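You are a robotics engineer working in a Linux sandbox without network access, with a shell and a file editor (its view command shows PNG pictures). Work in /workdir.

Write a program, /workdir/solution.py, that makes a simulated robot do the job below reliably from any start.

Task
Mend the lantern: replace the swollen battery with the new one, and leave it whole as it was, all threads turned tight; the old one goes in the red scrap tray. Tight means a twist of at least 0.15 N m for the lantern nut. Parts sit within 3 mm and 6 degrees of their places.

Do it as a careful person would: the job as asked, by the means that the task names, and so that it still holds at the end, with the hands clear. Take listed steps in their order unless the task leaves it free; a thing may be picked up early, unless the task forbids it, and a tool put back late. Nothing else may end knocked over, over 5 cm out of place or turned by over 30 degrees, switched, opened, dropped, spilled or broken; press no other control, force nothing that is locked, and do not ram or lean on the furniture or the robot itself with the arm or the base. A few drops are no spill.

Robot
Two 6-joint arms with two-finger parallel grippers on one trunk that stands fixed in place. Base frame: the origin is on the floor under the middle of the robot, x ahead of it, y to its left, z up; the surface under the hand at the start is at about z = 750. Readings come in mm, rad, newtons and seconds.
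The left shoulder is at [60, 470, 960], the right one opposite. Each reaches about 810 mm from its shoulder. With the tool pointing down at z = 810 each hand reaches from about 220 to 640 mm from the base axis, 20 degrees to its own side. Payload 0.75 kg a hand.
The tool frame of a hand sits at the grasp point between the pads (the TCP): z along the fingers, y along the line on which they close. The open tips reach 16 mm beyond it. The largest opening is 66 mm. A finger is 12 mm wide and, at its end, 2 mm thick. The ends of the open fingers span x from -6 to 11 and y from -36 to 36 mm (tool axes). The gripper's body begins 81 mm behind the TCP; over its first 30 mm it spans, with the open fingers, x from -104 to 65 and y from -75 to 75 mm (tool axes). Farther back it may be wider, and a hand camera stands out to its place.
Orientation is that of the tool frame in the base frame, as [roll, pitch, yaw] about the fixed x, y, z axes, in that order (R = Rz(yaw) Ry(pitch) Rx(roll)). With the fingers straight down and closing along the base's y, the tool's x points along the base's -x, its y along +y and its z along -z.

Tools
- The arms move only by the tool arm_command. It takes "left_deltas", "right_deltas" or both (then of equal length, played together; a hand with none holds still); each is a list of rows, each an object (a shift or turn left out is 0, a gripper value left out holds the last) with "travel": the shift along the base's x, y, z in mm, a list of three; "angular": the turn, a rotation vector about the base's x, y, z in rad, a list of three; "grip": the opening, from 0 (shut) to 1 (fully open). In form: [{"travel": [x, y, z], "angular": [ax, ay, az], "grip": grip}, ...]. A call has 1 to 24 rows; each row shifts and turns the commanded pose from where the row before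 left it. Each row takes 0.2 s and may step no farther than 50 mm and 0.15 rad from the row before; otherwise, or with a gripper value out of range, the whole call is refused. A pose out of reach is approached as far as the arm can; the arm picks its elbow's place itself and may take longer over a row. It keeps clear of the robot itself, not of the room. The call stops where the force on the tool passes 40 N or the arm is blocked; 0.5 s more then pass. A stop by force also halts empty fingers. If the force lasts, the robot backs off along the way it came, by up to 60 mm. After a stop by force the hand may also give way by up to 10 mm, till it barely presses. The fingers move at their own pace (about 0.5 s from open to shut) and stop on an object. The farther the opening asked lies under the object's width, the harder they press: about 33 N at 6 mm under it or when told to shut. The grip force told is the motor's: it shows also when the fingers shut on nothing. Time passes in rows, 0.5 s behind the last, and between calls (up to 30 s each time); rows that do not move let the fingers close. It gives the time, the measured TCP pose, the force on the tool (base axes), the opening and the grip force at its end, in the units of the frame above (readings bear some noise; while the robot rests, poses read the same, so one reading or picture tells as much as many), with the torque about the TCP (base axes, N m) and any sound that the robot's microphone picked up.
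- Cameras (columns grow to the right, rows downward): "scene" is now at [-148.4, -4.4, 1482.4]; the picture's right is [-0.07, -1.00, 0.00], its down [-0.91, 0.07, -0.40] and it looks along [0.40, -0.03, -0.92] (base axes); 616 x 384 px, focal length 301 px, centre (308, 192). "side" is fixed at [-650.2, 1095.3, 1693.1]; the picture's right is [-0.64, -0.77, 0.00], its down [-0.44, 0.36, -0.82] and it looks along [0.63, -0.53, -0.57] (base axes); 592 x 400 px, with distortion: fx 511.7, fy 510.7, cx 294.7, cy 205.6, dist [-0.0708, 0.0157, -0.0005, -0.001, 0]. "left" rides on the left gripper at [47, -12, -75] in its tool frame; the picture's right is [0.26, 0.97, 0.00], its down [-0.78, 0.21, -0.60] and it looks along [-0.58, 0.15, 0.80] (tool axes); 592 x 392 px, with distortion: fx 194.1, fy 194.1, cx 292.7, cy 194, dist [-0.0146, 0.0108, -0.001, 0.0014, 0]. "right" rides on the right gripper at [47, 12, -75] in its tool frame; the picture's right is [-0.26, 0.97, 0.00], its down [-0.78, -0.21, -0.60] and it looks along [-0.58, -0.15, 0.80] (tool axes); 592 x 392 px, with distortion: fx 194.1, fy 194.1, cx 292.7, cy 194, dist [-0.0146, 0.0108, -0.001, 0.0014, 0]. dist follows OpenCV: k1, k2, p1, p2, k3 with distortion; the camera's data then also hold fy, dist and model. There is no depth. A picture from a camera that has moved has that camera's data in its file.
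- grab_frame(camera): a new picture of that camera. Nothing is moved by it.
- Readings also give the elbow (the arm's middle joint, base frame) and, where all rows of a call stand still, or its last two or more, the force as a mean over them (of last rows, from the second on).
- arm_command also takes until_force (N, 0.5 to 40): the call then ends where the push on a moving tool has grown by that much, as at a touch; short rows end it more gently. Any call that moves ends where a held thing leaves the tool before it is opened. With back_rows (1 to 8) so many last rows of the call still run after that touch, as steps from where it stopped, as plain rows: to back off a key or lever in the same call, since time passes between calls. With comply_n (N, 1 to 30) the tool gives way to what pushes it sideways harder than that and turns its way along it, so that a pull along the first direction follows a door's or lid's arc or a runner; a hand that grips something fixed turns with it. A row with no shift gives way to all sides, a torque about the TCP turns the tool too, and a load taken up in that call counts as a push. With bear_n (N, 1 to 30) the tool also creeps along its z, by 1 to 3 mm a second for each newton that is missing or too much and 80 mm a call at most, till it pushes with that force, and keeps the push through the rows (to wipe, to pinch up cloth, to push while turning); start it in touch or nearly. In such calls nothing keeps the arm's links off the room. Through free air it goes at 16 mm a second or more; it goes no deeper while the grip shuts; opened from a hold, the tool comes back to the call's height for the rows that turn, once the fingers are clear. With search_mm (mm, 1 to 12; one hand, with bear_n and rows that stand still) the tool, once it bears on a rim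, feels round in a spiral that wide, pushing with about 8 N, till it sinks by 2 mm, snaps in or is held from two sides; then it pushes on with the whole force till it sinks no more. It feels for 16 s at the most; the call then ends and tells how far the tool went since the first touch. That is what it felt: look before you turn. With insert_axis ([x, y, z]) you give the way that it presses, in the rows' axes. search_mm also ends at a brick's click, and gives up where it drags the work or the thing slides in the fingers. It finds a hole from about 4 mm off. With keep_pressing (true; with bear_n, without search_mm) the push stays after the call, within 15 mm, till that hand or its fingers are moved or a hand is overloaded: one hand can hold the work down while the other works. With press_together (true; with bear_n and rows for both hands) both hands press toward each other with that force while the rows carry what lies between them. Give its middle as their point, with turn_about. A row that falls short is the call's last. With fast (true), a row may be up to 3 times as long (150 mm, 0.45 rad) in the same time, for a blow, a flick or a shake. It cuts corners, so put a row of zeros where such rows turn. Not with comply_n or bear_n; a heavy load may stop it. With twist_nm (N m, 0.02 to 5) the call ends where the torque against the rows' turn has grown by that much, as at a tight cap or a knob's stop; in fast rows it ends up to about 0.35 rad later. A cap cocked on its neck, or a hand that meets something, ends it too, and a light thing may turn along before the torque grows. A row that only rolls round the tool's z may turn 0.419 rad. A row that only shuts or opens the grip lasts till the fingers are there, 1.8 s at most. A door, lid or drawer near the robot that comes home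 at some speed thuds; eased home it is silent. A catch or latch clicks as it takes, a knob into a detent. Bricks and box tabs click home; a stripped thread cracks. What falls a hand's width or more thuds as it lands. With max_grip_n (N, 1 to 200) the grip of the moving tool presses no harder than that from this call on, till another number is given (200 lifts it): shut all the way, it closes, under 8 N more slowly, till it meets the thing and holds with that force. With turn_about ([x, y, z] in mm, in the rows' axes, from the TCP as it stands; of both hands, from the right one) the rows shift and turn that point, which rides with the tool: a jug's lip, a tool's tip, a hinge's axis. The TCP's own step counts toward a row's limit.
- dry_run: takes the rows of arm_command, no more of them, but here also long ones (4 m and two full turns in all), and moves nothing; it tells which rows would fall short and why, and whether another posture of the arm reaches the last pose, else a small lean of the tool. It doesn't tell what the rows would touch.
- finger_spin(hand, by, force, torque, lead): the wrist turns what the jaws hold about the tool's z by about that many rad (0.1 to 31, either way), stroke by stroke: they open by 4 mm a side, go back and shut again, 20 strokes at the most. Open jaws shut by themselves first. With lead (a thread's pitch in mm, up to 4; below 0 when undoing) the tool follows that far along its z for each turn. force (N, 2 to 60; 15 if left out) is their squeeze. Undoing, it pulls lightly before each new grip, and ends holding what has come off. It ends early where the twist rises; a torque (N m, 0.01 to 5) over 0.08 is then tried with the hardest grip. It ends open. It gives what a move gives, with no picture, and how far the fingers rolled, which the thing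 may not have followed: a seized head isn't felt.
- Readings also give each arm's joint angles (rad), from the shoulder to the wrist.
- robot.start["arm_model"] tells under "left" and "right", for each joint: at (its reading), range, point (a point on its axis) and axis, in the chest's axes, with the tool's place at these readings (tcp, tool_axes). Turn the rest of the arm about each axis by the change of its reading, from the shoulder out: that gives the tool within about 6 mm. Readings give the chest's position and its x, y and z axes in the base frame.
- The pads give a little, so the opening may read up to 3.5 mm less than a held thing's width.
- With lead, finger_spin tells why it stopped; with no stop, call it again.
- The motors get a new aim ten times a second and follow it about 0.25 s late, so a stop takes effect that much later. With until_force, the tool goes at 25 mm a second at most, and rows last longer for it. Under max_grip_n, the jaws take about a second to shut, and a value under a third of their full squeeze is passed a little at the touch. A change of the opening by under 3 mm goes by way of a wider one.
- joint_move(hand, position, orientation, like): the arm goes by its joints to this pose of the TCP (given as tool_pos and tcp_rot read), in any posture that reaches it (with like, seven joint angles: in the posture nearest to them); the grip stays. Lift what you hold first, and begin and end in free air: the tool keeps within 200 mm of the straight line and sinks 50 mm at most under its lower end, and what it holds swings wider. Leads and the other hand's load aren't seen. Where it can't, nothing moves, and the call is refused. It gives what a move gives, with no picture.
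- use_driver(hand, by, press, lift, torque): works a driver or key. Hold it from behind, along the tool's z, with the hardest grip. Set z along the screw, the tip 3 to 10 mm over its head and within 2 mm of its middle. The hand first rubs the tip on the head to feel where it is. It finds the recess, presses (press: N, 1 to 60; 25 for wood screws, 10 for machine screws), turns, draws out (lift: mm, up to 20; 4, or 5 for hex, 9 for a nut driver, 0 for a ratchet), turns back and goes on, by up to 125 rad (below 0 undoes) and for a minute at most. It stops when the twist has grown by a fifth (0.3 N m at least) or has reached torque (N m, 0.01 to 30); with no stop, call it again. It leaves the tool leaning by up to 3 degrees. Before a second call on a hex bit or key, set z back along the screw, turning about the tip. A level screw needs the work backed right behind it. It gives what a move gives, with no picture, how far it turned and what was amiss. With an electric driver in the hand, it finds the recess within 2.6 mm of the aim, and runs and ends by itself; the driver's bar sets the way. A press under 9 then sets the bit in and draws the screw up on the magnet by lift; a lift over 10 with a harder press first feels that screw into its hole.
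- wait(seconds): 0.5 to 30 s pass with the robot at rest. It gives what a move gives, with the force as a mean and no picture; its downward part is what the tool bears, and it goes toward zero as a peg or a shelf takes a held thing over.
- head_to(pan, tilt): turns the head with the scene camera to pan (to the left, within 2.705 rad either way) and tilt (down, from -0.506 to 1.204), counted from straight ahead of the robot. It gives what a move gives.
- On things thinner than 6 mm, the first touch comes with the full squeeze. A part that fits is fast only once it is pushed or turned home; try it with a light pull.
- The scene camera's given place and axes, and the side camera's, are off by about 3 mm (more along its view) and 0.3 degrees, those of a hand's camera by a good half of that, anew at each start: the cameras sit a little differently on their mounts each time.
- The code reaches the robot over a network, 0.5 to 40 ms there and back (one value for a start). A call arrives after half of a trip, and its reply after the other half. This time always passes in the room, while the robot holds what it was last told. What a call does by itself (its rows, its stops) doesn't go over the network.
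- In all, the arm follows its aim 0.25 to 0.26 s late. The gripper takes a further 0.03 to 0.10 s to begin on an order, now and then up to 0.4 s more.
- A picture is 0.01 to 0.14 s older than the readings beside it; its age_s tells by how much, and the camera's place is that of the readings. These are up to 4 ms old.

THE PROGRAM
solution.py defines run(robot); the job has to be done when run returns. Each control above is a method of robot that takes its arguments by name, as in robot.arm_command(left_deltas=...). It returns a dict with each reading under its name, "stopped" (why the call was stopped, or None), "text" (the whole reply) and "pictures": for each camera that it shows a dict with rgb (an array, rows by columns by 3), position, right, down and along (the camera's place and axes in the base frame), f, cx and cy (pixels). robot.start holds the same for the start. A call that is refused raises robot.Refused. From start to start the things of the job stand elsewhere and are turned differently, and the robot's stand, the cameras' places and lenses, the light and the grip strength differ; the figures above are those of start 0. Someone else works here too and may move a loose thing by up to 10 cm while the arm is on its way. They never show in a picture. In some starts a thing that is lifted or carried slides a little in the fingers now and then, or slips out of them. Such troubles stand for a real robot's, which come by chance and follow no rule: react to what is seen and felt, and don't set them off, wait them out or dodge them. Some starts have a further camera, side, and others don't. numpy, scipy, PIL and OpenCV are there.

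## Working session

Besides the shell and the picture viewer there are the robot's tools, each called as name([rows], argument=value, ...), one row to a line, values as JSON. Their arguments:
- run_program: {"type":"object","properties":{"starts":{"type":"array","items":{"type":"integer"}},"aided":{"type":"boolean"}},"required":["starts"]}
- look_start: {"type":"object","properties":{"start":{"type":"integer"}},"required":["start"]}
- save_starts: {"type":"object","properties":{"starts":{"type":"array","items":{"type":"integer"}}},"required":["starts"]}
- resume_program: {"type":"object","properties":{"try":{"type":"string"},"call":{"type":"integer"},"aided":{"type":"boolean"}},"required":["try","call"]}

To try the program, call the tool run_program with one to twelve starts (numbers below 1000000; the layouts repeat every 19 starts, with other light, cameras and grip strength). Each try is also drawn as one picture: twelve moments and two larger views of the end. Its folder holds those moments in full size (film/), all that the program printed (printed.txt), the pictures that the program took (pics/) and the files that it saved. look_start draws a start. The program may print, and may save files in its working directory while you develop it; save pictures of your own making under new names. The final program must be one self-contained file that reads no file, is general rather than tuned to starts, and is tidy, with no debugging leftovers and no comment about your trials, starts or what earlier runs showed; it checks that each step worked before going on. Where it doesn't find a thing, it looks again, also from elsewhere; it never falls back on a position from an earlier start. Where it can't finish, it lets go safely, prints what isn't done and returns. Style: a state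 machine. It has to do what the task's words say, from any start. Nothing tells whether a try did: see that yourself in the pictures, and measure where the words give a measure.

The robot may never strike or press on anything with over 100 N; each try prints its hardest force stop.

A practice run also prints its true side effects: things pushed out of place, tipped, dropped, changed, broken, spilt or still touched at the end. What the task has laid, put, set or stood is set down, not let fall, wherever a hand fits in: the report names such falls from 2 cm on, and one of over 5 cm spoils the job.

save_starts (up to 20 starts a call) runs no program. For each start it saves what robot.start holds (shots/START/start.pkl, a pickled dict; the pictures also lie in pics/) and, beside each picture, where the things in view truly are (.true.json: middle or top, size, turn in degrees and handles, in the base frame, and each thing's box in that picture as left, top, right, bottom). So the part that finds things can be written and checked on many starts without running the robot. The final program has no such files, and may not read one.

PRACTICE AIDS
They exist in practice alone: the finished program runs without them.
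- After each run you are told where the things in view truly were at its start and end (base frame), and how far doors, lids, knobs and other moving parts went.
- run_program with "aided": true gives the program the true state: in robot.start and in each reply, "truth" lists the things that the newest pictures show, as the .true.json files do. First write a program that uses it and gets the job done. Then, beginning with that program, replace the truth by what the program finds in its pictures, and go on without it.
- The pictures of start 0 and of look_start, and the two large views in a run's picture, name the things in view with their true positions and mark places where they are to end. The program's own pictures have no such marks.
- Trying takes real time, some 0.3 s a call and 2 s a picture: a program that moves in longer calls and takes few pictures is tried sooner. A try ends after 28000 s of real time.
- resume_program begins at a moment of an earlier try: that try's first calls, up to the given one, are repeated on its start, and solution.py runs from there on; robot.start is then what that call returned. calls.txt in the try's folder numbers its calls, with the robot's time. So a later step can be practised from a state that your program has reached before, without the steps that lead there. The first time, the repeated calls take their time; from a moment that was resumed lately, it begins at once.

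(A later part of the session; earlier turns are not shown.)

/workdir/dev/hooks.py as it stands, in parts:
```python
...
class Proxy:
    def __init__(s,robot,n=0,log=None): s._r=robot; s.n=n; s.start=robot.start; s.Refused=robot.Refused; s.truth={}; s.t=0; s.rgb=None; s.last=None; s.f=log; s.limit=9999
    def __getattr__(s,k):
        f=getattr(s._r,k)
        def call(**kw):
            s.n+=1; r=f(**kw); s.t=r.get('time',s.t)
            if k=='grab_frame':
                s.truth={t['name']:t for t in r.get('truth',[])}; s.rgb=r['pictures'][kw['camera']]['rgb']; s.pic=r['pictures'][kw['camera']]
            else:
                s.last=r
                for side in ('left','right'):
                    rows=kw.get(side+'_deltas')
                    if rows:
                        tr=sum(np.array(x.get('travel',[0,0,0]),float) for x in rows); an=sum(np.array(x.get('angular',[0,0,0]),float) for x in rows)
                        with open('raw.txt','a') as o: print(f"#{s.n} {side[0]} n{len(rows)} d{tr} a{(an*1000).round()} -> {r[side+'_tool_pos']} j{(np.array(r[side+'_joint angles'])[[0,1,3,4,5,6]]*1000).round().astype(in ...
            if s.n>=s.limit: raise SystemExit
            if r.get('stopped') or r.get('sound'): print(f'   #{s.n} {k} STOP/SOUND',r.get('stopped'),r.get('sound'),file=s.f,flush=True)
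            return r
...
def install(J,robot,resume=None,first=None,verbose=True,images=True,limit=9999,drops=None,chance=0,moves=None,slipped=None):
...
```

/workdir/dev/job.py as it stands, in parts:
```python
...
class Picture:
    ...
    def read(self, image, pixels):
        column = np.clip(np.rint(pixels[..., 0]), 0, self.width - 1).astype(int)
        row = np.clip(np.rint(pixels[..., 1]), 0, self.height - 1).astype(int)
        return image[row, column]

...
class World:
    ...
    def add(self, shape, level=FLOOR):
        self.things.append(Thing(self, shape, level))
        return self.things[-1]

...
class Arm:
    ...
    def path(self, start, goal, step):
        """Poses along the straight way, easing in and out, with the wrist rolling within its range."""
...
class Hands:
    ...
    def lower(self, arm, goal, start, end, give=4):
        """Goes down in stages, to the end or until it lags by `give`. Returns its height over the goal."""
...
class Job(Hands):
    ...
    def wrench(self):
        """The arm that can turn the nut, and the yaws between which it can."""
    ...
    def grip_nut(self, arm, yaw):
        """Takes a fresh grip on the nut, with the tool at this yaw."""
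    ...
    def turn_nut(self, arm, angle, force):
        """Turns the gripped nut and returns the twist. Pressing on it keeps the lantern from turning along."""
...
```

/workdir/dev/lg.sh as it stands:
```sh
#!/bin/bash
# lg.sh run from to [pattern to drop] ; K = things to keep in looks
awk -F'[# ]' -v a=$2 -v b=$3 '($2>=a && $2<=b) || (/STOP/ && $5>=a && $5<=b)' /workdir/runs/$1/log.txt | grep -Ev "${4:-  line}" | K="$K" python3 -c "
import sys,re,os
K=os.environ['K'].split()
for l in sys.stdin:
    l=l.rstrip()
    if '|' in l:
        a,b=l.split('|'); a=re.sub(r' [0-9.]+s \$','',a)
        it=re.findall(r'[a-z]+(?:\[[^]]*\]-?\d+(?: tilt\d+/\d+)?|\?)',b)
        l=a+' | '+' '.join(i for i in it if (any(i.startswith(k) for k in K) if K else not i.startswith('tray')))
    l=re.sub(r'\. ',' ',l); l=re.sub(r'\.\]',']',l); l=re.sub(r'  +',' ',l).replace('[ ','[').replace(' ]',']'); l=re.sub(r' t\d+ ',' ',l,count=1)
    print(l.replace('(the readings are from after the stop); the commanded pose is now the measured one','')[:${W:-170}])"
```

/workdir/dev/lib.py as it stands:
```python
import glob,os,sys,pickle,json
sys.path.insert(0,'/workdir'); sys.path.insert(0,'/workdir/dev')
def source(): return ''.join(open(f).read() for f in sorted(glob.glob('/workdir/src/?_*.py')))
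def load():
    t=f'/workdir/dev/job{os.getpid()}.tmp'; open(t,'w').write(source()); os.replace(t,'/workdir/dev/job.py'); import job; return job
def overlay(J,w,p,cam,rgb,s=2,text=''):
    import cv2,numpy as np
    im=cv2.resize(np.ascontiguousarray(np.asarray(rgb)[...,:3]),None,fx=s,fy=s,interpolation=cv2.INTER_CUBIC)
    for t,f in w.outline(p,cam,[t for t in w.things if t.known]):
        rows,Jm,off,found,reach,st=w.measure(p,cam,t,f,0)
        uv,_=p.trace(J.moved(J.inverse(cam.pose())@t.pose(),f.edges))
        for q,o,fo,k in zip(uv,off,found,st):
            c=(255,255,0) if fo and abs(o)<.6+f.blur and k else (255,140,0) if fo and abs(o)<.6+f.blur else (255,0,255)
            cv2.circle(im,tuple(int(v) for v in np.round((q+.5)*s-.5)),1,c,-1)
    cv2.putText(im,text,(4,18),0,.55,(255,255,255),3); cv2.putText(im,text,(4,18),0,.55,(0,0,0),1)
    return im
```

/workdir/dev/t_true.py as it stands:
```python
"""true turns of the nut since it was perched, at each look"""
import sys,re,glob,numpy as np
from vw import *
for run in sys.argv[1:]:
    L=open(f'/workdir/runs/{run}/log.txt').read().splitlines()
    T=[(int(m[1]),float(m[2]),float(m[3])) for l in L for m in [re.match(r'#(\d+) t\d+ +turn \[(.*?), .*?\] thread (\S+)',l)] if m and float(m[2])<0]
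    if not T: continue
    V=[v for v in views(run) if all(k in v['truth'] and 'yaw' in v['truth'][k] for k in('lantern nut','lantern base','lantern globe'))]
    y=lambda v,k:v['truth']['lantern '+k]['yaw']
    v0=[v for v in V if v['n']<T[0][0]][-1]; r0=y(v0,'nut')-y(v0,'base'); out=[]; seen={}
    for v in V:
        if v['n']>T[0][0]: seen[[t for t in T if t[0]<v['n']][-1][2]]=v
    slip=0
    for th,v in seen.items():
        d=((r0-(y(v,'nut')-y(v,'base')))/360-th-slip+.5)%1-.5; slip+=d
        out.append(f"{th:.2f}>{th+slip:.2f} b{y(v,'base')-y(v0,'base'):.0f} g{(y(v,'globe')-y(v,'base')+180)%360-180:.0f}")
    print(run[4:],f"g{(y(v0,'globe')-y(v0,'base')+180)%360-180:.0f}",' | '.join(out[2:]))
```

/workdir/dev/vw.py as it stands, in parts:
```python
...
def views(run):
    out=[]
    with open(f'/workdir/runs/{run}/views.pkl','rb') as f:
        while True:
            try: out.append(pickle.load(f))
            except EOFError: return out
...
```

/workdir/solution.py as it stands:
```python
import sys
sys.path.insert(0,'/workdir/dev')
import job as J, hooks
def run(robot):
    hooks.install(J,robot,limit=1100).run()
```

```bash
cd /workdir/dev; export OMP_NUM_THREADS=1; python - <<'E'
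from vw import *
import numpy as np
for run in '030_start44 031_start190 031_start191 031_start193 031_start195 031_start199 031_start200 031_start202'.split():
    V=[v for v in views(run) if all(k in v['truth'] for k in('lantern nut','lantern base','lantern globe'))]
    print(run)
    for v in V[:1]+V[-5:]:
        t=v['truth']; b=np.array(t['lantern base']['centre'])
        print('  ',v['n'],b,[(k[8:],(np.array(t[k]['centre'])-b).round(1).tolist(),t[k].get('tilt')) for k in('lantern deck','lantern globe','lantern nut') if k in t])
print(V[-1]['truth']['lantern nut'])
E
```

```text
030_start44
   8 [335.  29. 830.] [('deck', [1.0, 1.0, 15.0], 0), ('globe', [1.0, 1.0, 34.0], 0), ('nut', [1.0, 1.0, 76.0], 0)]
   535 [333.  36. 830.] [('deck', [0.0, 1.0, 15.0], 0), ('globe', [0.0, 0.0, 34.0], 0), ('nut', [1.0, 0.0, 76.0], 0)]
   553 [333.  36. 830.] [('deck', [1.0, 1.0, 15.0], 0), ('globe', [2.0, 0.0, 34.0], 0), ('nut', [1.0, 0.0, 76.0], 0)]
   563 [332.  37. 830.] [('deck', [1.0, 1.0, 15.0], 0), ('globe', [1.0, 0.0, 34.0], 0), ('nut', [1.0, 0.0, 76.0], 0)]
   582 [331.  38. 830.] [('deck', [1.0, 0.0, 15.0], 0), ('globe', [2.0, 0.0, 34.0], 0), ('nut', [1.0, 0.0, 76.0], 0)]
   584 [331.  38. 830.] [('deck', [1.0, 0.0, 15.0], 0), ('globe', [2.0, 0.0, 34.0], 0), ('nut', [1.0, 0.0, 76.0], 0)]
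031_start190
   8 [274. 182. 830.] [('deck', [1.0, 0.0, 15.0], 0), ('globe', [1.0, 0.0, 34.0], 0), ('nut', [1.0, 0.0, 76.0], 0)]
   484 [270. 186. 830.] [('deck', [2.0, 0.0, 15.0], 0), ('globe', [1.0, 0.0, 34.0], 0), ('nut', [1.0, 0.0, 76.0], 0)]
   496 [270. 187. 830.] [('deck', [1.0, 0.0, 15.0], 0), ('globe', [1.0, 0.0, 34.0], 0), ('nut', [1.0, 0.0, 76.0], 0)]
   499 [270. 187. 830.] [('deck', [1.0, 0.0, 15.0], 0), ('globe', [1.0, 0.0, 34.0], 0), ('nut', [1.0, 0.0, 76.0], 0)]
   517 [268. 188. 830.] [('deck', [2.0, 0.0, 15.0], 0), ('globe', [1.0, 0.0, 34.0], 0), ('nut', [1.0, 0.0, 76.0], 0)]
   519 [268. 188. 830.] [('deck', [2.0, 0.0, 15.0], 0), ('globe', [1.0, 0.0, 34.0], 0), ('nut', [1.0, 0.0, 76.0], 0)]
031_start191
   8 [310.  65. 830.] [('deck', [0.0, 1.0, 15.0], 0), ('globe', [0.0, 1.0, 34.0], 0), ('nut', [0.0, 1.0, 76.0], 0)]
   551 [307.  66. 830.] [('deck', [1.0, 0.0, 15.0], 0), ('globe', [2.0, 1.0, 34.0], 0), ('nut', [1.0, 1.0, 76.0], 0)]
   566 [308.  66. 830.] [('deck', [1.0, 0.0, 15.0], 0), ('globe', [1.0, 0.0, 34.0], 0), ('nut', [0.0, 0.0, 76.0], 0)]
   574 [307.  66. 830.] [('deck', [1.0, 0.0, 15.0], 0), ('globe', [1.0, 1.0, 34.0], 0), ('nut', [0.0, 1.0, 76.0], 0)]
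   589 [305.  66. 830.] [('deck', [1.0, 1.0, 15.0], 0), ('globe', [1.0, 1.0, 34.0], 0), ('nut', [1.0, 1.0, 76.0], 0)]
   591 [305.  66. 830.] [('deck', [1.0, 1.0, 15.0], 0), ('globe', [1.0, 1.0, 34.0], 0), ('nut', [1.0, 1.0, 76.0], 0)]
031_start193
   8 [495. 166. 830.] [('deck', [1.0, 0.0, 15.0], 0), ('globe', [1.0, 0.0, 34.0], 0), ('nut', [1.0, 0.0, 76.0], 0)]
   540 [495. 168. 830.] [('deck', [0.0, -1.0, 15.0], 0), ('globe', [-1.0, 0.0, 34.0], 0), ('nut', [1.0, 0.0, 76.0], 0)]
   544 [495. 168. 830.] [('deck', [0.0, -1.0, 15.0], 0), ('globe', [-1.0, 0.0, 34.0], 0), ('nut', [1.0, 0.0, 76.0], 0)]
   558 [496. 168. 830.] [('deck', [1.0, 0.0, 15.0], 0), ('globe', [1.0, 0.0, 34.0], 0), ('nut', [1.0, 0.0, 76.0], 0)]
   577 [494. 170. 830.] [('deck', [2.0, -1.0, 15.0], 0), ('globe', [2.0, 0.0, 34.0], 0), ('nut', [2.0, 0.0, 76.0], 0)]
   579 [494. 170. 830.] [('deck', [2.0, -1.0, 15.0], 0), ('globe', [2.0, 0.0, 34.0], 0), ('nut', [2.0, 0.0, 76.0], 0)]
031_start195
   8 [302. 188. 830.] [('deck', [1.0, 0.0, 15.0], 0), ('globe', [1.0, 0.0, 34.0], 0), ('nut', [1.0, 0.0, 76.0], 0)]
   478 [300. 188. 830.] [('deck', [0.0, 0.0, 15.0], 0), ('globe', [0.0, 1.0, 34.0], 0), ('nut', [0.0, 1.0, 76.0], 0)]
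   491 [300. 188. 830.] [('deck', [0.0, 0.0, 15.0], 0), ('globe', [0.0, 1.0, 34.0], 0), ('nut', [0.0, 1.0, 76.0], 0)]
   501 [298. 188. 830.] [('deck', [1.0, 0.0, 15.0], 0), ('globe', [0.0, 1.0, 34.0], 0), ('nut', [1.0, 1.0, 76.0], 0)]
   513 [295. 188. 830.] [('deck', [1.0, 0.0, 15.0], 0), ('globe', [1.0, 0.0, 34.0], 0), ('nut', [1.0, 1.0, 76.0], 0)]
   515 [295. 188. 830.] [('deck', [1.0, 0.0, 15.0], 0), ('globe', [1.0, 0.0, 34.0], 0), ('nut', [1.0, 1.0, 76.0], 0)]
031_start199
   8 [402.  46. 830.] [('deck', [1.0, 0.0, 15.0], 0), ('globe', [1.0, 0.0, 34.0], 0), ('nut', [1.0, 0.0, 76.0], 0)]
   603 [396.  52. 830.] [('deck', [1.0, 0.0, 15.0], 0), ('globe', [1.0, 0.0, 34.0], 0), ('nut', [1.0, 0.0, 76.0], 0)]
   606 [396.  52. 830.] [('deck', [1.0, 0.0, 15.0], 0), ('globe', [1.0, 0.0, 34.0], 0), ('nut', [1.0, 0.0, 76.0], 0)]
   614 [395.  52. 830.] [('deck', [1.0, 0.0, 15.0], 0), ('globe', [1.0, 0.0, 34.0], 0), ('nut', [1.0, 0.0, 76.0], 0)]
   630 [394.  52. 830.] [('deck', [1.0, 1.0, 15.0], 0), ('globe', [0.0, 1.0, 34.0], 0), ('nut', [1.0, 1.0, 76.0], 0)]
   632 [394.  52. 830.] [('deck', [1.0, 1.0, 15.0], 0), ('globe', [0.0, 1.0, 34.0], 0), ('nut', [1.0, 1.0, 76.0], 0)]
031_start200
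   8 [330.  28. 830.] [('deck', [1.0, 0.0, 15.0], 0), ('globe', [1.0, 0.0, 34.0], 0), ('nut', [1.0, 0.0, 76.0], 0)]
   508 [323.  30. 830.] [('deck', [0.0, 1.0, 15.0], 0), ('globe', [0.0, 0.0, 34.0], 0), ('nut', [1.0, 1.0, 76.0], 0)]
   521 [322.  31. 830.] [('deck', [0.0, 1.0, 15.0], 0), ('globe', [1.0, 0.0, 34.0], 0), ('nut', [1.0, 1.0, 76.0], 0)]
   531 [323.  32. 830.] [('deck', [0.0, 1.0, 15.0], 0), ('globe', [0.0, 0.0, 34.0], 0), ('nut', [1.0, 1.0, 76.0], 0)]
   543 [323.  33. 830.] [('deck', [0.0, 0.0, 15.0], 0), ('globe', [0.0, 0.0, 34.0], 0), ('nut', [0.0, 0.0, 76.0], 0)]
   545 [323.  33. 830.] [('deck', [0.0, 0.0, 15.0], 0), ('globe', [0.0, 0.0, 34.0], 0), ('nut', [0.0, 0.0, 76.0], 0)]
031_start202
   8 [487. 114. 830.] [('deck', [1.0, 0.0, 15.0], 0), ('globe', [1.0, 0.0, 34.0], 0), ('nut', [1.0, 0.0, 76.0], 0)]
   535 [493. 121. 830.] [('deck', [2.0, 0.0, 15.0], 0), ('globe', [2.0, 0.0, 34.0], 0), ('nut', [1.0, 0.0, 76.0], 0)]
   537 [493. 121. 830.] [('deck', [2.0, 0.0, 15.0], 0), ('globe', [2.0, 0.0, 34.0], 0), ('nut', [1.0, 0.0, 76.0], 0)]
   555 [493. 121. 830.] [('deck', [2.0, 0.0, 15.0], 0), ('globe', [2.0, 0.0, 34.0], 0), ('nut', [1.0, 0.0, 76.0], 0)]
   566 [491. 121. 830.] [('deck', [2.0, -1.0, 15.0], 0), ('globe', [2.0, -1.0, 34.0], 0), ('nut', [1.0, -1.0, 76.0], 0)]
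   568 [491. 121. 830.] [('deck', [2.0, -1.0, 15.0], 0), ('globe', [2.0, -1.0, 34.0], 0), ('nut', [1.0, -1.0, 76.0], 0)]
{'name': 'lantern nut', 'centre': [492.0, 120.0, 906.0], 'size': [28.0, 28.0, 16.0], 'yaw': 0.0, 'tilt': 0, 'foot_top_z': [898.0, 914.0]}
```

```bash
cd /workdir/runs; awk -F'[# ]' '$2>=484 && $2<=516' 031_start190/raw.txt | cut -c1-190; ls 031_start190/ck*; cat ../dev/mk.py
```

```text
#485 l n2 d[ -3.1   2.1 -12.1] a[20.  1. -2.] -> [269.7, 186.6, 920.2] j[ 918   80 1957   31 1100 2670] g56.0 F[3.2, -3.1, 2.5] T-0.01 
#486 l n1 d[0. 0. 0.] a[0. 0. 0.] -> [269.5, 186.4, 920.1] j[ 920   79 1957   31 1098 2663] g26.2 F[4.2, -4.2, 6.5] T-0.04 
#487 l n10 d[ -1.9   4.  -15.4] a[  17.   31. -600.] -> [269.6, 186.7, 919.6] j[ 920   80 1958   30 1098 2073] g26.2 F[-2.1, 4.7, 15.5] T0.07 
#488 l n5 d[0. 0. 0.] a[  -9.    0. -250.] -> [269.5, 186.7, 919.3] j[ 920   82 1957   30 1100 1827] g26.0 F[-4.1, 3.5, 12.4] T0.07 
#489 l n5 d[0. 0. 0.] a[  -9.    0. -250.] -> [269.2, 186.6, 919.0] j[ 920   84 1957   31 1101 1578] g26.0 F[-0.2, 0.5, 16.2] T0.1 
#490 l n5 d[0. 0. 0.] a[  -9.    0. -250.] -> [269.1, 186.6, 918.6] j[ 920   84 1955   30 1101 1340] g26.0 F[-2.5, 3.2, 13.1] T0.22 
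#491 l n5 d[0. 0. 0.] a[  -9.    0. -250.] -> [269.3, 186.6, 918.2] j[ 920   86 1957   31 1101 1100] g26.2 F[0.3, -0.3, 16.0] T0.37 
#492 l n1 d[ 3.3 -4.7 15.8] a[-37. -28.  36.] -> [268.8, 186.7, 918.4] j[ 922   86 1955   30 1105 1103] g26.2 F[-2.1, 4.0, -6.2] T0.02 
#493 l n1 d[0. 0. 0.] a[0. 0. 0.] -> [268.8, 186.6, 918.5] j[ 922   86 1955   30 1105 1103] g56.2 F[-1.5, 0.9, -3.0] T0.01 
#494 l n2 d[ 0.6 -1.5 11.8] a[-13. -12.  -0.] -> [268.6, 186.4, 923.9] j[ 922   77 1944   30 1122 1103] g56.2 F[1.6, -1.6, -5.7] T-0.06 
#495 l n7 d[0. 0. 0.] a[  -8.   77. 1565.] -> [269.5, 185.1, 925.5] j[ 922   77 1941   30 1122 2670] g56.2 F[1.5, -2.2, -3.9] T0.01 
#497 l n2 d[ -1.7   4.1 -18.9] a[24. 26.  1.] -> [269.3, 185.8, 918.1] j[ 918   86 1957   37 1098 2662] g56.2 F[-0.7, -0.7, 3.8] T-0.04 
#498 l n2 d[-0.6  0.7 12.4] a[-17. -20.  -4.] -> [268.9, 187.4, 918.9] j[ 916   82 1957   35 1103 2662] g56.2 F[5.1, -8.5, -2.9] T-0.04 
#500 l n1 d[0. 0. 0.] a[0. 0. 0.] -> [268.5, 188.0, 919.0] j[ 916   80 1960   35 1101 2662] g26.2 F[6.5, -9.9, 0.2] T-0.02 
#501 l n7 d[ -2.5   3.  -21.8] a[  36.   42. -249.] -> [269.3, 187.7, 916.1] j[ 915   91 1958   35 1103 2424] g26.8 F[-3.1, 3.1, 11.2] T0.2 
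#502 l n5 d[0. 0. 0.] a[ -10.    1. -250.] -> [269.3, 188.6, 914.5] j[ 915   94 1958   35 1103 2169] g26.2 F[-1.6, 1.5, 8.6] T0.12 
#503 l n5 d[0. 0. 0.] a[ -10.    1. -250.] -> [269.4, 188.6, 914.4] j[ 915   94 1958   35 1103 1923] g26.2 F[2.4, -2.5, 14.5] T0.05 
#504 l n5 d[0. 0. 0.] a[ -10.    1. -250.] -> [269.6, 188.5, 914.4] j[ 913   94 1958   35 1103 1674] g26.2 F[1.1, -1.6, 13.0] T0.21 
#505 l n5 d[0. 0. 0.] a[ -10.    1. -250.] -> [269.3, 188.4, 914.3] j[ 915   94 1958   33 1103 1428] g26.0 F[2.8, -1.5, 10.1] T0.12 
#506 l n5 d[0. 0. 0.] a[ -10.    1. -250.] -> [269.1, 188.2, 914.3] j[ 915   94 1958   35 1103 1180] g26.0 F[0.1, -0.7, 11.7] T0.15 
#507 l n5 d[0. 0. 0.] a[ -10.    1. -250.] -> [269.0, 187.9, 914.4] j[ 916   96 1957   35 1103  929] g26.0 F[-0.1, 1.2, 8.5] T0.17 
#508 l n5 d[0. 0. 0.] a[ -10.    1. -250.] -> [268.8, 187.8, 914.3] j[ 918   96 1957   33 1103  682] g26.0 F[0.9, -1.3, 13.4] T0.28 
#509 l n5 d[0. 0. 0.] a[ -10.    1. -250.] -> [268.7, 187.8, 914.1] j[ 916   96 1958   37 1103  433] g26.0 F[1.3, -3.8, 13.9] T0.3 
#510 l n1 d[ 3.7 -5.  12.6] a[-32. -24.  24.] -> [268.7, 187.7, 914.3] j[ 916   96 1957   37 1103  429] g26.0 F[-1.5, 1.5, 0.3] T0.03 
#511 l n1 d[0. 0. 0.] a[0. 0. 0.] -> [269.1, 187.7, 914.6] j[ 916   94 1957   35 1105  429] g38.2 F[-1.4, 0.6, -1.9] T0.07 
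#512 l n5 d[ 0.4 -0.7 50.3] a[-19. -14.  -8.] -> [270.7, 186.4, 958.1] j[ 916   42 1868   30 1241  433] g38.2 F[0.7, -1.2, -7.2] T-0.02 
#513 l n7 d[  0.5   0.3 131.7] a[ 28.  15. -18.] -> [271.1, 187.0, 1102.4] j[ 915   -7 1440   26 1717  428] g38.2 F[-5.8, 7.2, -7.1] T0.01 
#514 l n9 d[ 24.  245.3   4.3] a[-24. -32. 517.] -> [300.4, 428.4, 1102.2] j[ 148 -384 1817   28 1691  178] g38.2 F[7.6, -1.2, 4.0] T0.04 
031_start190/ck_0000_survey.pkl
031_start190/ck_0013_unscrew_nut.pkl
031_start190/ck_0122_remove_globe.pkl
031_start190/ck_0154_remove_deck.pkl
031_start190/ck_0186_find_old_battery.pkl
031_start190/ck_0190_scrap_old_battery.pkl
031_start190/ck_0223_fit_new_battery.pkl
031_start190/ck_0267_fit_deck.pkl
031_start190/ck_0317_fit_globe.pkl
031_start190/ck_0368_start_nut.pkl
031_start190/ck_0412_screw_nut.pkl
031_start190/ck_0459_tighten_nut.pkl
031_start190/ck_0509_inspect.pkl
import sys
from lib import *
load()
extra=sys.argv[1] if len(sys.argv)>1 else ''
open('/workdir/solution.py','w').write(f'''import sys
sys.path.insert(0,'/workdir/dev')
import job as J, hooks
def run(robot):
    hooks.install(J,robot,{extra}).run()
''')
```

```bash
cd /workdir/dev; python - <<'E'
s=open('hooks.py').read()
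s=s.replace("""            if r.get('stopped') or r.get('sound'):""","""            for key in r:
                if key not in s.keys: s.keys.add(key); print('   KEY',key,file=open('keys.txt','a'))
            for l in str(r.get('text','')).splitlines():
                if any(w in l.lower() for w in ('sound','crack','thud','click','microphone','heard')): print(f'   #{s.n} {k} STOP/SOUND TEXT',l[:200],file=s.f,flush=True)
            if r.get('stopped') or r.get('sound'):""")
s=s.replace("s.limit=9999\n","s.limit=9999; s.keys=set()\n",1)
open('hooks.py','w').write(s)
E
cat > /workdir/solution.py <<'E'
import sys
sys.path.insert(0,'/workdir/dev')
import job as J, hooks, numpy as np
def run(robot):
    job=hooks.install(J,robot,resume='/workdir/runs/031_start199/ck_0622_inspect.pkl',first='tighten_nut')
    arm,low,high=job.wrench()
    for k in range(2):
        job.grip_nut(arm,high)
        for i in range(3):
            t=job.turn_nut(arm,-0.25,14); print('on',round(job.thread,2),t,arm.reading[:3,3],arm.gap)
    print(job.robot.last['text'])
    job.grip_nut(arm,low)
    for i in range(10):
        t=job.turn_nut(arm,0.25,10); print('off',round(job.thread,2),t,arm.reading[:3,3],arm.gap)
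    job.grip_nut(arm,low)
E
awk -F'[# ]' '$2>=590 && $2<=623' /workdir/runs/031_start199/raw.txt | cut -c1-170
```

```text
#590 l n2 d[6.2 1.1 4.6] a[ -6. -11.   4.] -> [398.1, 55.6, 917.7] j[ 897  714  958  -30 1494 2672] g56.0 F[-8.0, 9.4, -2.0] T0.03 
#592 l n1 d[0. 0. 0.] a[0. 0. 0.] -> [398.9, 55.8, 917.9] j[ 895  717  953  -28 1497 2669] g26.3 F[-5.1, 7.5, 0.8] T-0.02 
#593 l n10 d[ -4.8   3.2 -22.6] a[  31.   74. -597.] -> [400.2, 56.2, 917.6] j[ 894  721  948  -31 1501 2079] g26.3 F[-5.9, 8.4, 12.4] T0.06 
#594 l n5 d[0. 0. 0.] a[  -4.   16. -249.] -> [400.3, 56.2, 917.6] j[ 894  723  944  -31 1504 1834] g26.3 F[-3.2, 5.4, 13.6] T0.05 
#595 l n5 d[0. 0. 0.] a[  -4.   16. -249.] -> [400.4, 56.0, 917.5] j[ 894  724  942  -31 1506 1580] g26.3 F[-6.9, 8.5, 12.0] T0.09 
#596 l n5 d[0. 0. 0.] a[  -4.   16. -249.] -> [400.5, 55.9, 917.2] j[ 894  726  939  -31 1508 1335] g26.3 F[-5.7, 6.1, 12.9] T0.11 
#597 l n5 d[0. 0. 0.] a[  -4.   16. -249.] -> [400.5, 55.7, 916.5] j[ 894  726  941  -31 1506 1087] g26.0 F[6.0, -7.1, 21.4] T0.2 
#598 l n5 d[0. 0. 0.] a[  -4.   16. -249.] -> [400.4, 55.6, 916.4] j[ 895  728  939  -31 1508  845] g26.0 F[3.9, -6.4, 19.3] T0.33 
#599 l n1 d[ 4.7 -4.3 31.1] a[-49. -44.  26.] -> [400.4, 55.6, 916.4] j[ 894  728  937  -30 1510  841] g26.0 F[-3.6, 4.5, -4.9] T-0.03 
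#600 l n1 d[0. 0. 0.] a[0. 0. 0.] -> [400.6, 55.9, 916.2] j[ 894  728  939  -30 1508  843] g56.0 F[6.3, -6.4, 3.5] T-0.03 
#601 l n2 d[ 1.2 -0.9 17.5] a[-20. -18.   0.] -> [401.2, 55.5, 920.5] j[ 894  724  929  -31 1517  843] g56.0 F[-0.7, 1.2, -6.1] T-0.01 
#602 l n8 d[0. 0. 0.] a[ -84.   10. 1818.] -> [402.1, 54.2, 924.8] j[ 894  723  918  -31 1520 2665] g56.0 F[9.4, -12.5, 0.2] T-0.03 
#604 l n2 d[-6.4  1.  -7. ] a[ 2.  8. -7.] -> [397.1, 57.3, 918.8] j[ 897  705  970  -30 1492 2665] g56.0 F[12.5, -15.8, 1.7] T-0.01 
#605 l n2 d[  2.4  -0.3 -19.2] a[25. 21.  5.] -> [397.4, 56.3, 917.3] j[ 897  712  965  -28 1492 2665] g56.0 F[-10.9, 12.5, -2.2] T0.01 
#607 l n1 d[0. 0. 0.] a[0. 0. 0.] -> [397.8, 56.3, 917.5] j[ 895  712  963  -26 1492 2665] g26.9 F[-10.4, 12.5, -0.1] T0.03 
#608 l n7 d[ -2.8   4.7 -22.5] a[  36.   48. -250.] -> [399.8, 57.7, 914.9] j[ 892  717  962  -26 1492 2433] g26.3 F[2.6, -2.7, 16.3] T0.25 
#609 l n5 d[0. 0. 0.] a[  -4.   15. -250.] -> [399.1, 57.1, 914.4] j[ 892  721  956  -24 1497 2194] g26.0 F[2.0, -2.1, 14.2] T0.48 
#610 l n1 d[ 4.5 -3.2 28.9] a[-47. -38.  35.] -> [399.0, 57.0, 914.3] j[ 892  721  956  -23 1497 2192] g26.0 F[4.3, -6.2, -0.7] T-0.07 
#611 l n1 d[0. 0. 0.] a[0. 0. 0.] -> [399.0, 57.0, 914.3] j[ 892  721  956  -23 1497 2192] g56.0 F[3.2, -4.0, 1.5] T0.02 
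#612 l n2 d[ 0.9 -1.3 16.8] a[-22. -17.  -2.] -> [399.5, 56.7, 918.0] j[ 892  719  949  -23 1504 2192] g56.0 F[2.4, -3.5, -4.0] T0.05 
#613 l n5 d[0. 0. 0.] a[-18.   4. 468.] -> [399.7, 56.3, 919.8] j[ 892  717  944  -23 1508 2658] g56.0 F[6.8, -9.1, -1.4] T-0.01 
#615 l n2 d[-5.1  0.8 -4.3] a[ 8. -4. -2.] -> [397.6, 57.0, 918.4] j[ 895  705  972  -26 1489 2663] g56.0 F[12.0, -15.6, 1.1] T-0.02 
#616 l n2 d[ -0.2  -0.1 -20.8] a[31. 24. -0.] -> [396.1, 56.6, 916.6] j[ 899  709  972  -31 1492 2670] g56.0 F[-7.2, 7.8, 0.1] T0.02 
#617 l n1 d[0. 0. 0.] a[0. 0. 0.] -> [396.3, 56.5, 916.7] j[ 899  709  970  -30 1491 2670] g26.3 F[-5.7, 8.6, 0.4] T-0.01 
#618 l n7 d[ -1.3   3.8 -20.9] a[  32.   47. -245.] -> [398.6, 58.1, 914.0] j[ 895  719  960  -33 1497 2435] g26.9 F[3.1, -0.5, 15.7] T0.13 
#619 l n5 d[0. 0. 0.] a[  -3.   16. -249.] -> [399.0, 58.1, 914.0] j[ 895  721  960  -35 1497 2185] g26.9 F[-0.7, 2.9, 13.9] T0.11 
#620 l n5 d[0. 0. 0.] a[  -3.   16. -249.] -> [399.7, 57.9, 914.1] j[ 895  721  960  -35 1496 1934] g26.9 F[3.5, -2.1, 16.3] T0.16 
#621 l n5 d[0. 0. 0.] a[  -3.   16. -249.] -> [399.9, 57.7, 914.1] j[ 894  721  960  -35 1494 1688] g26.9 F[3.5, -0.5, 14.7] T0.22 
#622 l n5 d[0. 0. 0.] a[  -3.   16. -249.] -> [400.6, 57.8, 913.9] j[ 894  721  960  -37 1492 1429] g26.3 F[6.4, -6.5, 16.9] T0.09 
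#623 l n1 d[ 7.3 -2.7 28.9] a[-48. -48.  13.] -> [400.7, 57.9, 913.9] j[ 894  723  955  -37 1497 1428] g26.3 F[-6.4, 6.7, -6.0] T0.03 
```

resume_program(try="031_start199", call=622, aided=true)

```text
start 199: the program crashed; ended at 896 s after 36 calls; force stops 0; side effects: ln globe is still touched; picture: runs/032_start199/film.png
truly, at the start (base frame, mm): lantern base middle [402.0, 46.0, 830.0], turned -56.0 degrees; new battery middle [368.0, -116.0, 788.0], turned 0.0 degrees; lantern deck middle [403.0, 46.0, 845.0], turned -56.0 degrees; lantern globe middle [403.0, 46.0, 864.0], turned -56.0 degrees; lantern nut middle [403.0, 46.0, 906.0], turned -56.0 degrees; red scrap tray inside top [443.0, -321.0, 754.0], turned -74.0 degrees; blue repair board middle [425.0, 4.0, 754.0], turned -90.0 degrees; red scrap tray middle [443.0, -321.0, 765.0], turned -74.0 degrees; tweezers middle [579.0, -128.0, 755.0], turned 76.0 degrees; tweezer leaf middle [581.0, -141.0, 754.0], turned to -0.0 degrees (shut 0.0, open 4.0); driver chip middle [583.0, -20.0, 751.0], turned -50.0 degrees; lantern leaflet middle [428.0, 474.0, 883.0], turned -88.0 degrees; red probe lead middle [605.0, -38.0, 753.0]; red tester clip middle [634.0, 102.0, 755.0], turned -98.0 degrees; black tester clip middle [646.0, 160.0, 755.0], turned -56.0 degrees; red probe plug middle [645.0, 74.0, 754.0], turned -98.0 degrees
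truly, at the end (base frame, mm): lantern base middle [381.0, 43.0, 830.0], turned -55.0 degrees; new battery middle [367.0, 64.0, 793.0], turned -55.0 degrees; lantern deck middle [383.0, 43.0, 845.0], turned -55.0 degrees; lantern globe middle [382.0, 43.0, 864.0], turned -93.0 degrees; lantern nut middle [382.0, 43.0, 906.0], turned 99.0 degrees; swollen battery middle [448.0, -320.0, 786.0], turned -164.0 degrees; red scrap tray inside top [443.0, -321.0, 754.0], turned -74.0 degrees; blue repair board middle [425.0, 4.0, 754.0], turned -90.0 degrees; red probe lead middle [605.0, -38.0, 753.0]; black probe lead middle [646.0, 69.0, 754.0]; red probe plug middle [645.0, 74.0, 754.0], turned -98.0 degrees; tweezers middle [579.0, -128.0, 755.0], turned 76.0 degrees; tweezer leaf middle [581.0, -141.0, 754.0], turned to -0.0 degrees (shut 0.0, open 4.0); black tester clip middle [646.0, 160.0, 755.0], turned -56.0 degrees; red test probe middle [644.0, -54.0, 755.0], turned 97.0 degrees; faulty led board middle [687.0, 62.0, 778.0], turned -104.0 degrees
truly, parts that move: tweezer leaf turns from 0 (shut) to 4 (open) degrees: -0 at the start, -0 to -0 on the way, -0 at the end; iron strip switch turns from -12 (shut) to 12 (open) degrees: -12 at the start, -12 to -12 on the way, -12 at the end
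on 6.5 0.17 [395.6  59.3 916.4] 26.3
on 6.53 0.38 [396.   59.2 914.5] 26.6
on 6.58 0.17 [397.7  60.  914. ] 26.6
on 6.61 0.19 [394.9  57.7 915.8] 26.6
on 6.65 0.47 [394.   57.2 914.3] 26.3
on 6.69 0.17 [392.6  55.7 914. ] 26.6
time: 877.5
left_tool_pos: [392.6, 55.7, 914.0]
left_tcp_rot: [3.112, 0.037, -2.114]
left_force: [-8.9, 9.6, 10.4]
left_mean force: [-9.37, 9.89, 9.91]
left_wrist_torque: [-0.53, -0.32, 0.17]
left_finger_gap: 26.6
left_gripper_force: 32.4
left_joint angles: [0.902, 0.712, 0.0, 0.976, -0.023, 1.494, 1.934]
left_elbow: [209.1, 281.0, 1147.9]
right_tool_pos: [300.1, -429.4, 1096.5]
right_tcp_rot: [-3.14, -0.012, -3.14]
right_force: [-0.1, -1.1, 0.3]
right_mean force: [-0.27, 0.0, -0.24]
right_wrist_torque: [0.0, 0.0, 0.0]
right_finger_gap: 43.1
right_gripper_force: 0.0
right_joint angles: [0.168, -0.367, 0.0, 1.822, 0.0, 1.7, 0.164]
right_elbow: [9.0, -479.0, 1261.0]
left joints allow a turn about the tool's z of: [4.887, -1.047]
chest position: [-0.4, 0.2, 960.1]
chest axes: [[1.0, 0.0, 0.0002], [0.0, 1.0, 0.0], [-0.0002, 0.0, 1.0]]
head pan, tilt: [0.398, 0.85]
off 6.66 -0.39 [395.4  55.4 917. ] 26.6
off 6.62 -0.33 [397.9  56.5 916.8] 25.8
off 6.58 -0.11 [399.2  58.6 917.1] 24.1
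off 6.54 -0.29 [398.6  60.5 916.7] 23.0
Traceback (most recent call last):
  File "solution.py", line 14, in run
    t=job.turn_nut(arm,0.25,10); print('off',round(job.thread,2),t,arm.reading[:3,3],arm.gap)
  File "/workdir/dev/hooks.py", line 54, in g
    t0=time.process_time(); r=f(s,*a,**k); after(s,r,time.process_time()-t0,*a,**k); return r
                              ~^^^^^^^^^^
  File "/workdir/dev/job.py", line 1770, in turn_nut
    raise Setback(f'the turn failed: {arm.stopped or "the nut has left the fingers"}')
job.Setback: the turn failed: the nut has left the fingers
```

```bash
cd /workdir/dev; export OMP_NUM_THREADS=1; cat ../runs/032_start199/keys.txt | tr '\n' ' ' | cut -c1-900; echo; grep -c "STOP/SOUND" ../runs/032_start199/log.txt; python t_true.py 032_start199 2>&1 | tail -3; diff -r ../src ../src_v7 && echo same
python - <<'E'
import re,glob,numpy as np
# estimated TCP height over the base's foot, at every tightening step, against the twist
for run in '030_start44 031_start190 031_start191 031_start193 031_start194 031_start195 031_start196 031_start199 031_start200 031_start202 031_start203'.split():
    L=open(f'/workdir/runs/{run}/log.txt').read().splitlines(); raw={}
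    for l in open(f'/workdir/runs/{run}/raw.txt'):
        m=re.match(r'#(\d+) .*-> \[(.*?)\] j',l)
        if m: raw[int(m[1])]=np.array(eval(m[2]))
    out=[]; z0=None; lastn=0
    for l in L:
        m=re.match(r'#(\d+) t\d+ +grip 0 ->',l)
        if m: z0=raw[int(m[1])][2]; new=True
        m=re.match(r'#(\d+) t\d+ +turn \[(.*?), (.*?)\] thread (\S+) nutz \S+ yaw (\S+) gap (\S+) tq (\S+)',l)
        if m and float(m[2])<0 and float(m[4])>1:
            out.append((f'|{z0:.1f} ' if new else '')+f'{raw[int(m[1])][2]-z0:.1f}:{100*float(m[7]):.0f}'); new=False
    print(run[4:],*out)
E
```

```text
   KEY stopped    KEY text    KEY time    KEY left_tool_pos    KEY left_tcp_rot    KEY left_force    KEY left_wrist_torque    KEY left_finger_gap    KEY left_gripper_force    KEY left_joint angles    KEY left_elbow    KEY right_tool_pos    KEY right_tcp_rot    KEY right_force    KEY right_wrist_torque    KEY right_finger_gap    KEY right_gripper_force    KEY right_joint angles    KEY right_elbow    KEY left joints allow a turn about the tool's z of    KEY chest position    KEY chest axes    KEY head pan, tilt    KEY truth    KEY pictures    KEY left_mean force    KEY right_mean force    KEY taken 

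0
start199 g-39 
same
start44 |922.1 -1.4:2 |923.5 -1.6:2 |922.3 -1.7:6 |919.9 -1.1:3 |920.1 -1.3:3 |922.3 -0.3:1 -0.5:4 -0.7:9 -0.8:7 -0.9:4 -1.1:7 -1.2:3 -1.4:8 -1.5:5 |922.6 -0.7:8 -0.8:12 -0.9:15 -3.1:12 -4.1:26 -5.3:30 |920.5 -2.3:29 -2.6:49 |919.5 -2.5:18 -4.0:16 -4.0:14 -4.0:19 -4.1:18 -4.1:26 -4.2:28
start190 |920.9 -1.4:-4 |921.1 -1.6:6 |919.4 -1.3:2 |919.0 -1.1:5 |920.1 -1.3:-1 |920.0 -0.4:4 -0.7:1 -0.9:5 -1.1:-2 -1.1:-1 -1.2:7 -1.4:2 -1.9:2 -2.0:-1 |920.1 -0.5:7 -0.8:7 -1.1:10 -1.5:22 -1.9:37 |919.0 -2.9:20 -4.5:12 -4.6:5 -4.6:21 -4.7:12 -4.7:15 -4.6:17 -4.7:28 -4.9:30
start191 |921.1 -1.1:-1 |920.2 -1.0:2 |919.3 -1.1:8 |918.1 -1.1:6 |917.5 -0.7:8 |917.0 0.0:9 -0.1:12 -0.3:10 -0.4:4 -0.6:1 -0.7:2 -0.8:7 -1.0:4 -1.1:6 |919.6 0.0:9 -0.1:14 -0.5:14 -2.9:17 -3.6:29 -4.1:32 |921.1 -2.3:35 -3.0:38 |919.2 -2.9:3 -3.5:39 -3.7:34
start193 |921.5 -1.5:7 |920.5 -1.8:8 |922.9 -1.5:6 |918.8 -0.8:3 |917.0 -1.3:7 |920.8 -0.3:4 -0.5:7 -1.4:0 -1.5:4 -2.0:4 -2.2:1 -2.3:1 -2.3:5 -2.7:3 |922.5 -0.4:3 -0.5:5 -0.6:9 -0.9:14 -1.7:12 -3.9:20 -5.3:25 -5.9:30 |919.4 -3.3:8 -4.5:14 -4.6:13 -4.6:14 -4.6:23 -4.7:24 -4.7:30 -4.8:22 -4.8:36
start194 |921.8 -1.3:6 |919.9 -1.3:1 |917.9 -1.3:6 |918.4 -1.3:8 |917.6 -1.1:1 |915.9 -0.2:6 -0.6:6 -1.4:3 -2.0:4 -2.4:8 -2.3:18 -2.5:32 |919.1 -0.2:5 -0.3:6 -0.4:8 -0.5:4 -0.5:1 -0.2:1 -0.3:8 -0.5:11 -0.6:10 -0.7:10 -2.9:3 -4.4:13 -5.1:29 -5.6:16 -5.8:18 -5.6:21 -5.7:20 |918.4 -2.9:23 -3.9:30
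start195 |921.2 -1.1:0 |922.0 -0.9:13 |919.9 -1.2:6 |919.2 -1.1:4 |919.1 -0.9:5 |918.4 -0.3:8 -0.4:7 -0.5:9 -0.8:10 -0.9:8 -1.0:11 -1.3:7 -1.5:6 -1.7:2 |919.2 -0.2:6 -0.5:9 -0.7:10 -1.0:13 -2.2:25 -2.8:33 |918.7 -3.1:15 -4.2:28 -4.4:42 |918.9 -2.2:36 -2.5:25
start196 |923.1 -1.2:12 |921.9 -1.4:6 |920.6 -1.8:6 |922.3 -1.8:5 |920.1 -1.8:1 |923.9 -1.2:3 -1.6:1 -1.8:5 -2.3:4 -2.5:1 -2.8:5 -2.8:7 -3.1:7 -3.2:4 |919.1 -0.5:0 -1.0:5 -1.4:9 -1.5:5 -1.7:9 -2.2:20 -3.0:26 -3.6:13 -3.7:18 -3.8:19 -3.8:18 -3.8:24 -3.7:29 |919.4 -2.4:5 -3.8:28 -3.8:24
start199 |918.8 -1.3:-1 |918.9 -1.8:5 |915.3 -1.4:31 |918.0 -0.4:5 -0.5:5 -0.6:5 -0.9:3 -0.9:4 -1.0:5 -1.2:8 -1.3:6 -1.8:7 |918.5 -0.7:6 -0.8:4 -1.2:3 -1.3:5 -1.6:11 -1.7:4 -1.9:3 -2.0:4 -1.9:6 |916.3 -0.2:6 -0.7:6 -0.9:8 -1.1:8 -1.2:7 -1.6:6 -1.7:8 -1.9:3 -2.0:3 |917.9 -0.3:6 -0.3:5 -0.4:9 -0.7:11 -1.4:20 -1.5:33 |917.5 -2.6:25 -3.1:48 |916.7 -2.7:13 -2.7:11 -2.6:16 -2.6:22 -2.8:9
start200 |920.0 -1.2:7 |918.0 -1.4:6 |917.4 -1.5:3 |916.5 -1.1:6 |917.9 -1.4:5 |915.5 -0.3:10 -0.4:7 -0.6:5 -0.9:9 -1.9:3 -2.2:4 -2.4:4 -2.3:4 -2.4:5 |915.1 -0.3:5 -0.5:9 -0.7:14 -1.3:15 -1.5:22 -1.8:36 |917.2 -2.9:30 -3.5:47 |918.0 -3.4:11 -5.7:40
start202 |921.4 -1.5:7 |923.3 -1.8:6 |922.0 -1.6:3 |919.9 -1.3:8 |921.4 -1.5:6 |920.6 -0.4:5 -0.5:7 -0.6:6 -0.8:8 -1.0:7 -1.1:5 -1.2:8 -1.4:6 -1.5:1 |919.0 -0.5:5 -0.6:4 -0.7:8 -0.7:12 -0.9:19 -3.5:19 -3.9:31 -4.4:11 -4.5:16 -4.5:19 -4.5:26 -4.5:32 |919.8 -1.6:48
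start203 |921.3 -1.1:2 |921.1 -2.5:1 |920.2 -1.2:7 |920.1 -1.9:4 |920.3 -1.5:1 |919.3 -0.3:1 -1.4:-5 -1.7:8 -1.8:4 -1.9:5 -2.0:7 -2.2:4 -2.4:2 -2.5:6 |918.2 -0.7:5 -1.0:6 -1.5:13 -2.2:20 -2.9:32 |920.5 -0.6:34 -1.0:22 |921.1 -2.6:33 -3.1:21
```

```bash
cd /workdir/dev; export OMP_NUM_THREADS=1; K="base nut" W=150 ./lg.sh 031_start199 490 527 XXX | cut -c1-150; cat vw.py; python - <<'E'
from vw import *
import re,numpy as np
# estimated TCP height over the estimated base foot at the last look before each plateau, plus the sinking by the readings
for run in '030_start44 031_start190 031_start193 031_start194 031_start196 031_start199 031_start202 031_start195 031_start191 031_start200'.split():
    L=open(f'/workdir/runs/{run}/log.txt').read().splitlines(); raw={}
    for l in open(f'/workdir/runs/{run}/raw.txt'):
        m=re.match(r'#(\d+) .*-> \[(.*?)\] j',l)
        if m: raw[int(m[1])]=np.array(eval(m[2]))
    V=[v for v in views(run) if v['tool'] is not None]
    out=[];cur=None
    for l in L:
        m=re.match(r'#(\d+) t\d+ +turn \[(.*?), (.*?)\] thread (\S+) nutz \S+ yaw (\S+) gap (\S+) tq (\S+)',l)
        if m and float(m[2])<0 and float(m[4])>1:
            n=int(m[1]); v=[v for v in V if v['n']<n][-1]; z0=raw[max(k for k in raw if k<v['n'])][2]
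            h=v['tool'][2,3]-v['things']['lantern base'][2,3]+raw[n][2]-z0
            g=raw[max(k for k in raw if k<n)][2]
            if cur!=v['n']: out.append([h+g-raw[n][2],h]); cur=v['n']
            out[-1][1]=min(out[-1][1],h)
    print(run[4:],*[f'{a:.1f}>{b:.1f}' for a,b in out])
E
```

```text
#490 line l [401.7 46.3 919.7] err [0.6 0.5 3] [2 1 2] F [8.5, -10.1, 8.7]
#490 lower 10.5..-2.0 -> 1.0
#490 pull: in hand False
#490 STATE screw_nut
#492 grip 56.0 -> 56.0
#493 line l [402.1 46.9 925.7] err [0.1 -0.2 3.2] [-4 -5 -1] F [7.7, -10.1, -1.5]
#495 look l [403.6 46.5 932.2] y100.2 t0.6 g56.0 | base[1 -3.9 0.5]0 nut[0.3 -3.8 0.4]0
#496 line l [401.3 47.2 921.9] err [0.9 -0.2 -1.3] [1 1 4] F [-4.3, 6.3, -0.5]
#497 look l [402.6 46.5 920.3] y100.8 t0.1 g56.0 | base[1.1 -4.6 0.5]0 nut[0.4 -4.4 0.3]0
#498 line l [401.4 46.6 921.8] err [-0.1 1.2 -1.3] [7 5 2] F [1.6, -0.3, -4.3]
#499 line l [401.4 46.6 921.8] err [-0.2 -1.7 1.2] [-2 3 2] F [9.1, -12.3, 0.5]
#500 line l [401.4 46.6 921.8] err [1.5 -0.1 1.3] [-2 1 -1] F [8.6, -10.8, -0.7]
#501 line l [401.4 46.6 921.8] err [1.1 -0.1 1.3] [-2 1 1] F [13.0, -14.6, 0.8]
#502 line l [401.4 46.6 921.8] err [1 -0.1 1.4] [-2 1 1] F [13.0, -14.9, 1.3]
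#503 line l [401.4 46.6 921.8] err [0.4 0.3 0.2] [1 1 1] F [12.9, -15.6, 1.5]
#504 grip 0 -> 26.3
#505 turn [-5.3, 10.0] thread 1.69 nutz 146.5 yaw -60.8 gap 26.3 tq -0.01
#507 grip 56.0 -> 56.3
#508 line l [402 46.7 923.2] err [-0.1 -0.1 3.6] [-4 -2 -0] F [1.6, -2.6, -4.6]
#510 look l [403.6 45.6 933.8] y100.2 t1.3 g56.3 | base[0.9 -4.6 0.5]0 nut[1.1 -4.4 0.5]0
#511 line l [401.1 46.6 921] err [-0.2 -0.8 -3.2] [3 2 1] F [-0.4, 2.0, 1.9]
#512 line l [401.1 46.6 921] err [-0.1 1.9 -0.2] [5 4 1] F [12.2, -15.2, 0.4]
#513 line l [401.1 46.6 921] err [0.6 -1.4 2.2] [-5 -3 -3] F [-10.5, 13.6, -2.1]
#514 line l [401.1 46.6 921] err [-1 0.8 -4.6] [1 3 -2] F [4.1, -4.6, -1.5]
#515 line l [401.1 46.6 921] err [-0.5 0.3 -0.8] [1 1 3] F [-10.7, 14.4, -2.8]
#516 look l [400.8 46.9 920] y100.8 t0.1 g56.3 | base[1.1 -4.7 0.5]0 nut[1.3 -4.5 0.5]0
#517 grip 0 -> 26.3
#518 turn [-5.3, 10.0] thread 2.53 nutz 145.7 yaw -60.8 gap 26.3 tq 0.05
#520 grip 56.0 -> 56.3
#521 line l [401.4 46.8 922.4] err [0.2 -0.5 1.8] [-2 -2 2] F [-0.5, -0.5, -4.0]
#523 look l [402.4 45.7 928.8] y100.2 t0.8 g56.3 | base[1.9 -4.7 0.5]-0 nut[1 -4.6 0.6]0
#524 line l [401 46.4 920.1] err [-0.1 -0 -0.7] [-4 1 -1] F [2.4, -2.4, 4.3]
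#525 look l [400.9 46.1 919.3] y100.5 t0.2 g56.3 | base[2.1 -4.7 0.5]-0 nut[1.1 -4.7 0.5]0
#526 grip 0 -> 26.3
#527 turn [-5.3, 10.0] thread 3.37 nutz 144.7 yaw -61.3 gap 26.3 tq 0.31
#527 STATE tighten_nut
import pickle,numpy as np,cv2,glob
from lib import load
J=load()
def views(run):
    out=[]
    with open(f'/workdir/runs/{run}/views.pkl','rb') as f:
        while True:
            try: out.append(pickle.load(f))
            except EOFError: return out
def rgb(v): return cv2.imdecode(v['jpg'],1)
def pic(v): return J.Picture(dict(v['pic'],rgb=rgb(v)))
def rect(v,T,o,u,w,ur,wr,s=6):
    """picture warped onto plane o+a*u+b*w of frame T"""
    a,b=np.meshgrid(np.arange(ur[0],ur[1],1/s),np.arange(wr[1],wr[0],-1/s))
    P=np.array(o)+a[...,None]*u+b[...,None]*w
    px=pic(v).project(J.apply(J.inverse(v['cam'])@T,P))
    im=cv2.remap(rgb(v),px.astype(np.float32),None,cv2.INTER_CUBIC)
    for k in range(int(np.ceil(ur[0]/10))*10,ur[1],10): im[::6,int((k-ur[0])*s)]=(255,255,0) if k else (255,0,255)
    for k in range(int(np.ceil(wr[0]/10))*10,wr[1],10): im[min(int((wr[1]-k)*s),len(im)-1),::6]=(255,255,0) if k else (255,0,255)
    cv2.putText(im,str(v['n']),(2,12),0,.45,(255,255,255),1)
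    return im
H=dict(base=74.5,deck=39,globe=34,nut=8,battery=32,board=-1.5,tray=15)
def gauge(v):
    """estimate = G @ truth, from the board"""
    tr=v['truth'].get('blue repair board'); T=v['things']['repair board']
    if not tr: return None
    A=J.upright(tr['centre'],np.radians(tr['yaw']))@J.pose((0,0,1.5)); 
    if abs(J.wrap(J.yaw_of(A)-J.yaw_of(T)))>2: A=A@J.upright((0,0,0),np.pi)
    G=T@J.inverse(A); G[2,3]=0
    return G
def true(v,name):
    tr=v['truth'].get(name); G=gauge(v)
    if not tr or G is None or 'centre' not in tr: return None
    return G@J.upright(tr['centre'],np.radians(tr['yaw']))@J.pose((0,0,-H[name.split()[-1]]))
start44 164.6>163.2 166.0>164.4 164.8>163.1 162.4>161.3 162.6>161.3 164.8>163.3 165.2>159.9 163.1>160.5 162.2>158.0
start190 165.2>163.8 165.4>163.8 163.9>162.6 163.5>162.4 164.6>163.3 164.5>162.5 164.5>162.6 163.4>158.5
start193 164.7>163.2 163.8>162.0 166.3>164.8 162.0>161.2 160.2>158.9 164.0>161.3 165.7>159.8 162.7>157.9
start194 167.2>165.9 165.1>163.8 163.1>161.8 163.7>162.4 162.8>161.7 161.0>158.5 163.9>158.1 163.1>159.2
start196 166.4>165.2 165.2>163.8 164.0>162.2 165.4>163.6 163.3>161.5 167.1>163.9 162.4>158.6 162.9>159.1
start199 165.7>164.4 165.4>163.6 161.8>160.4 164.7>162.9 165.0>163.0 162.8>160.8 164.2>162.7 163.8>160.7 163.2>160.4
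start202 165.2>163.7 166.9>165.1 165.6>164.0 163.6>162.3 165.1>163.6 164.2>162.7 162.6>158.1 163.4>161.8
start195 165.9>164.8 166.8>165.9 164.5>163.3 163.9>162.8 163.8>162.9 163.1>161.4 163.8>161.0 163.2>158.8 163.5>161.0
start191 166.6>165.5 165.4>164.4 164.4>163.3 163.2>162.1 162.6>161.9 162.2>161.1 164.8>160.7 166.2>163.2 164.3>160.6
start200 166.9>165.7 164.9>163.5 164.4>162.9 163.4>162.3 164.9>163.5 162.5>160.1 162.0>160.2 164.3>160.8 165.0>159.3
```

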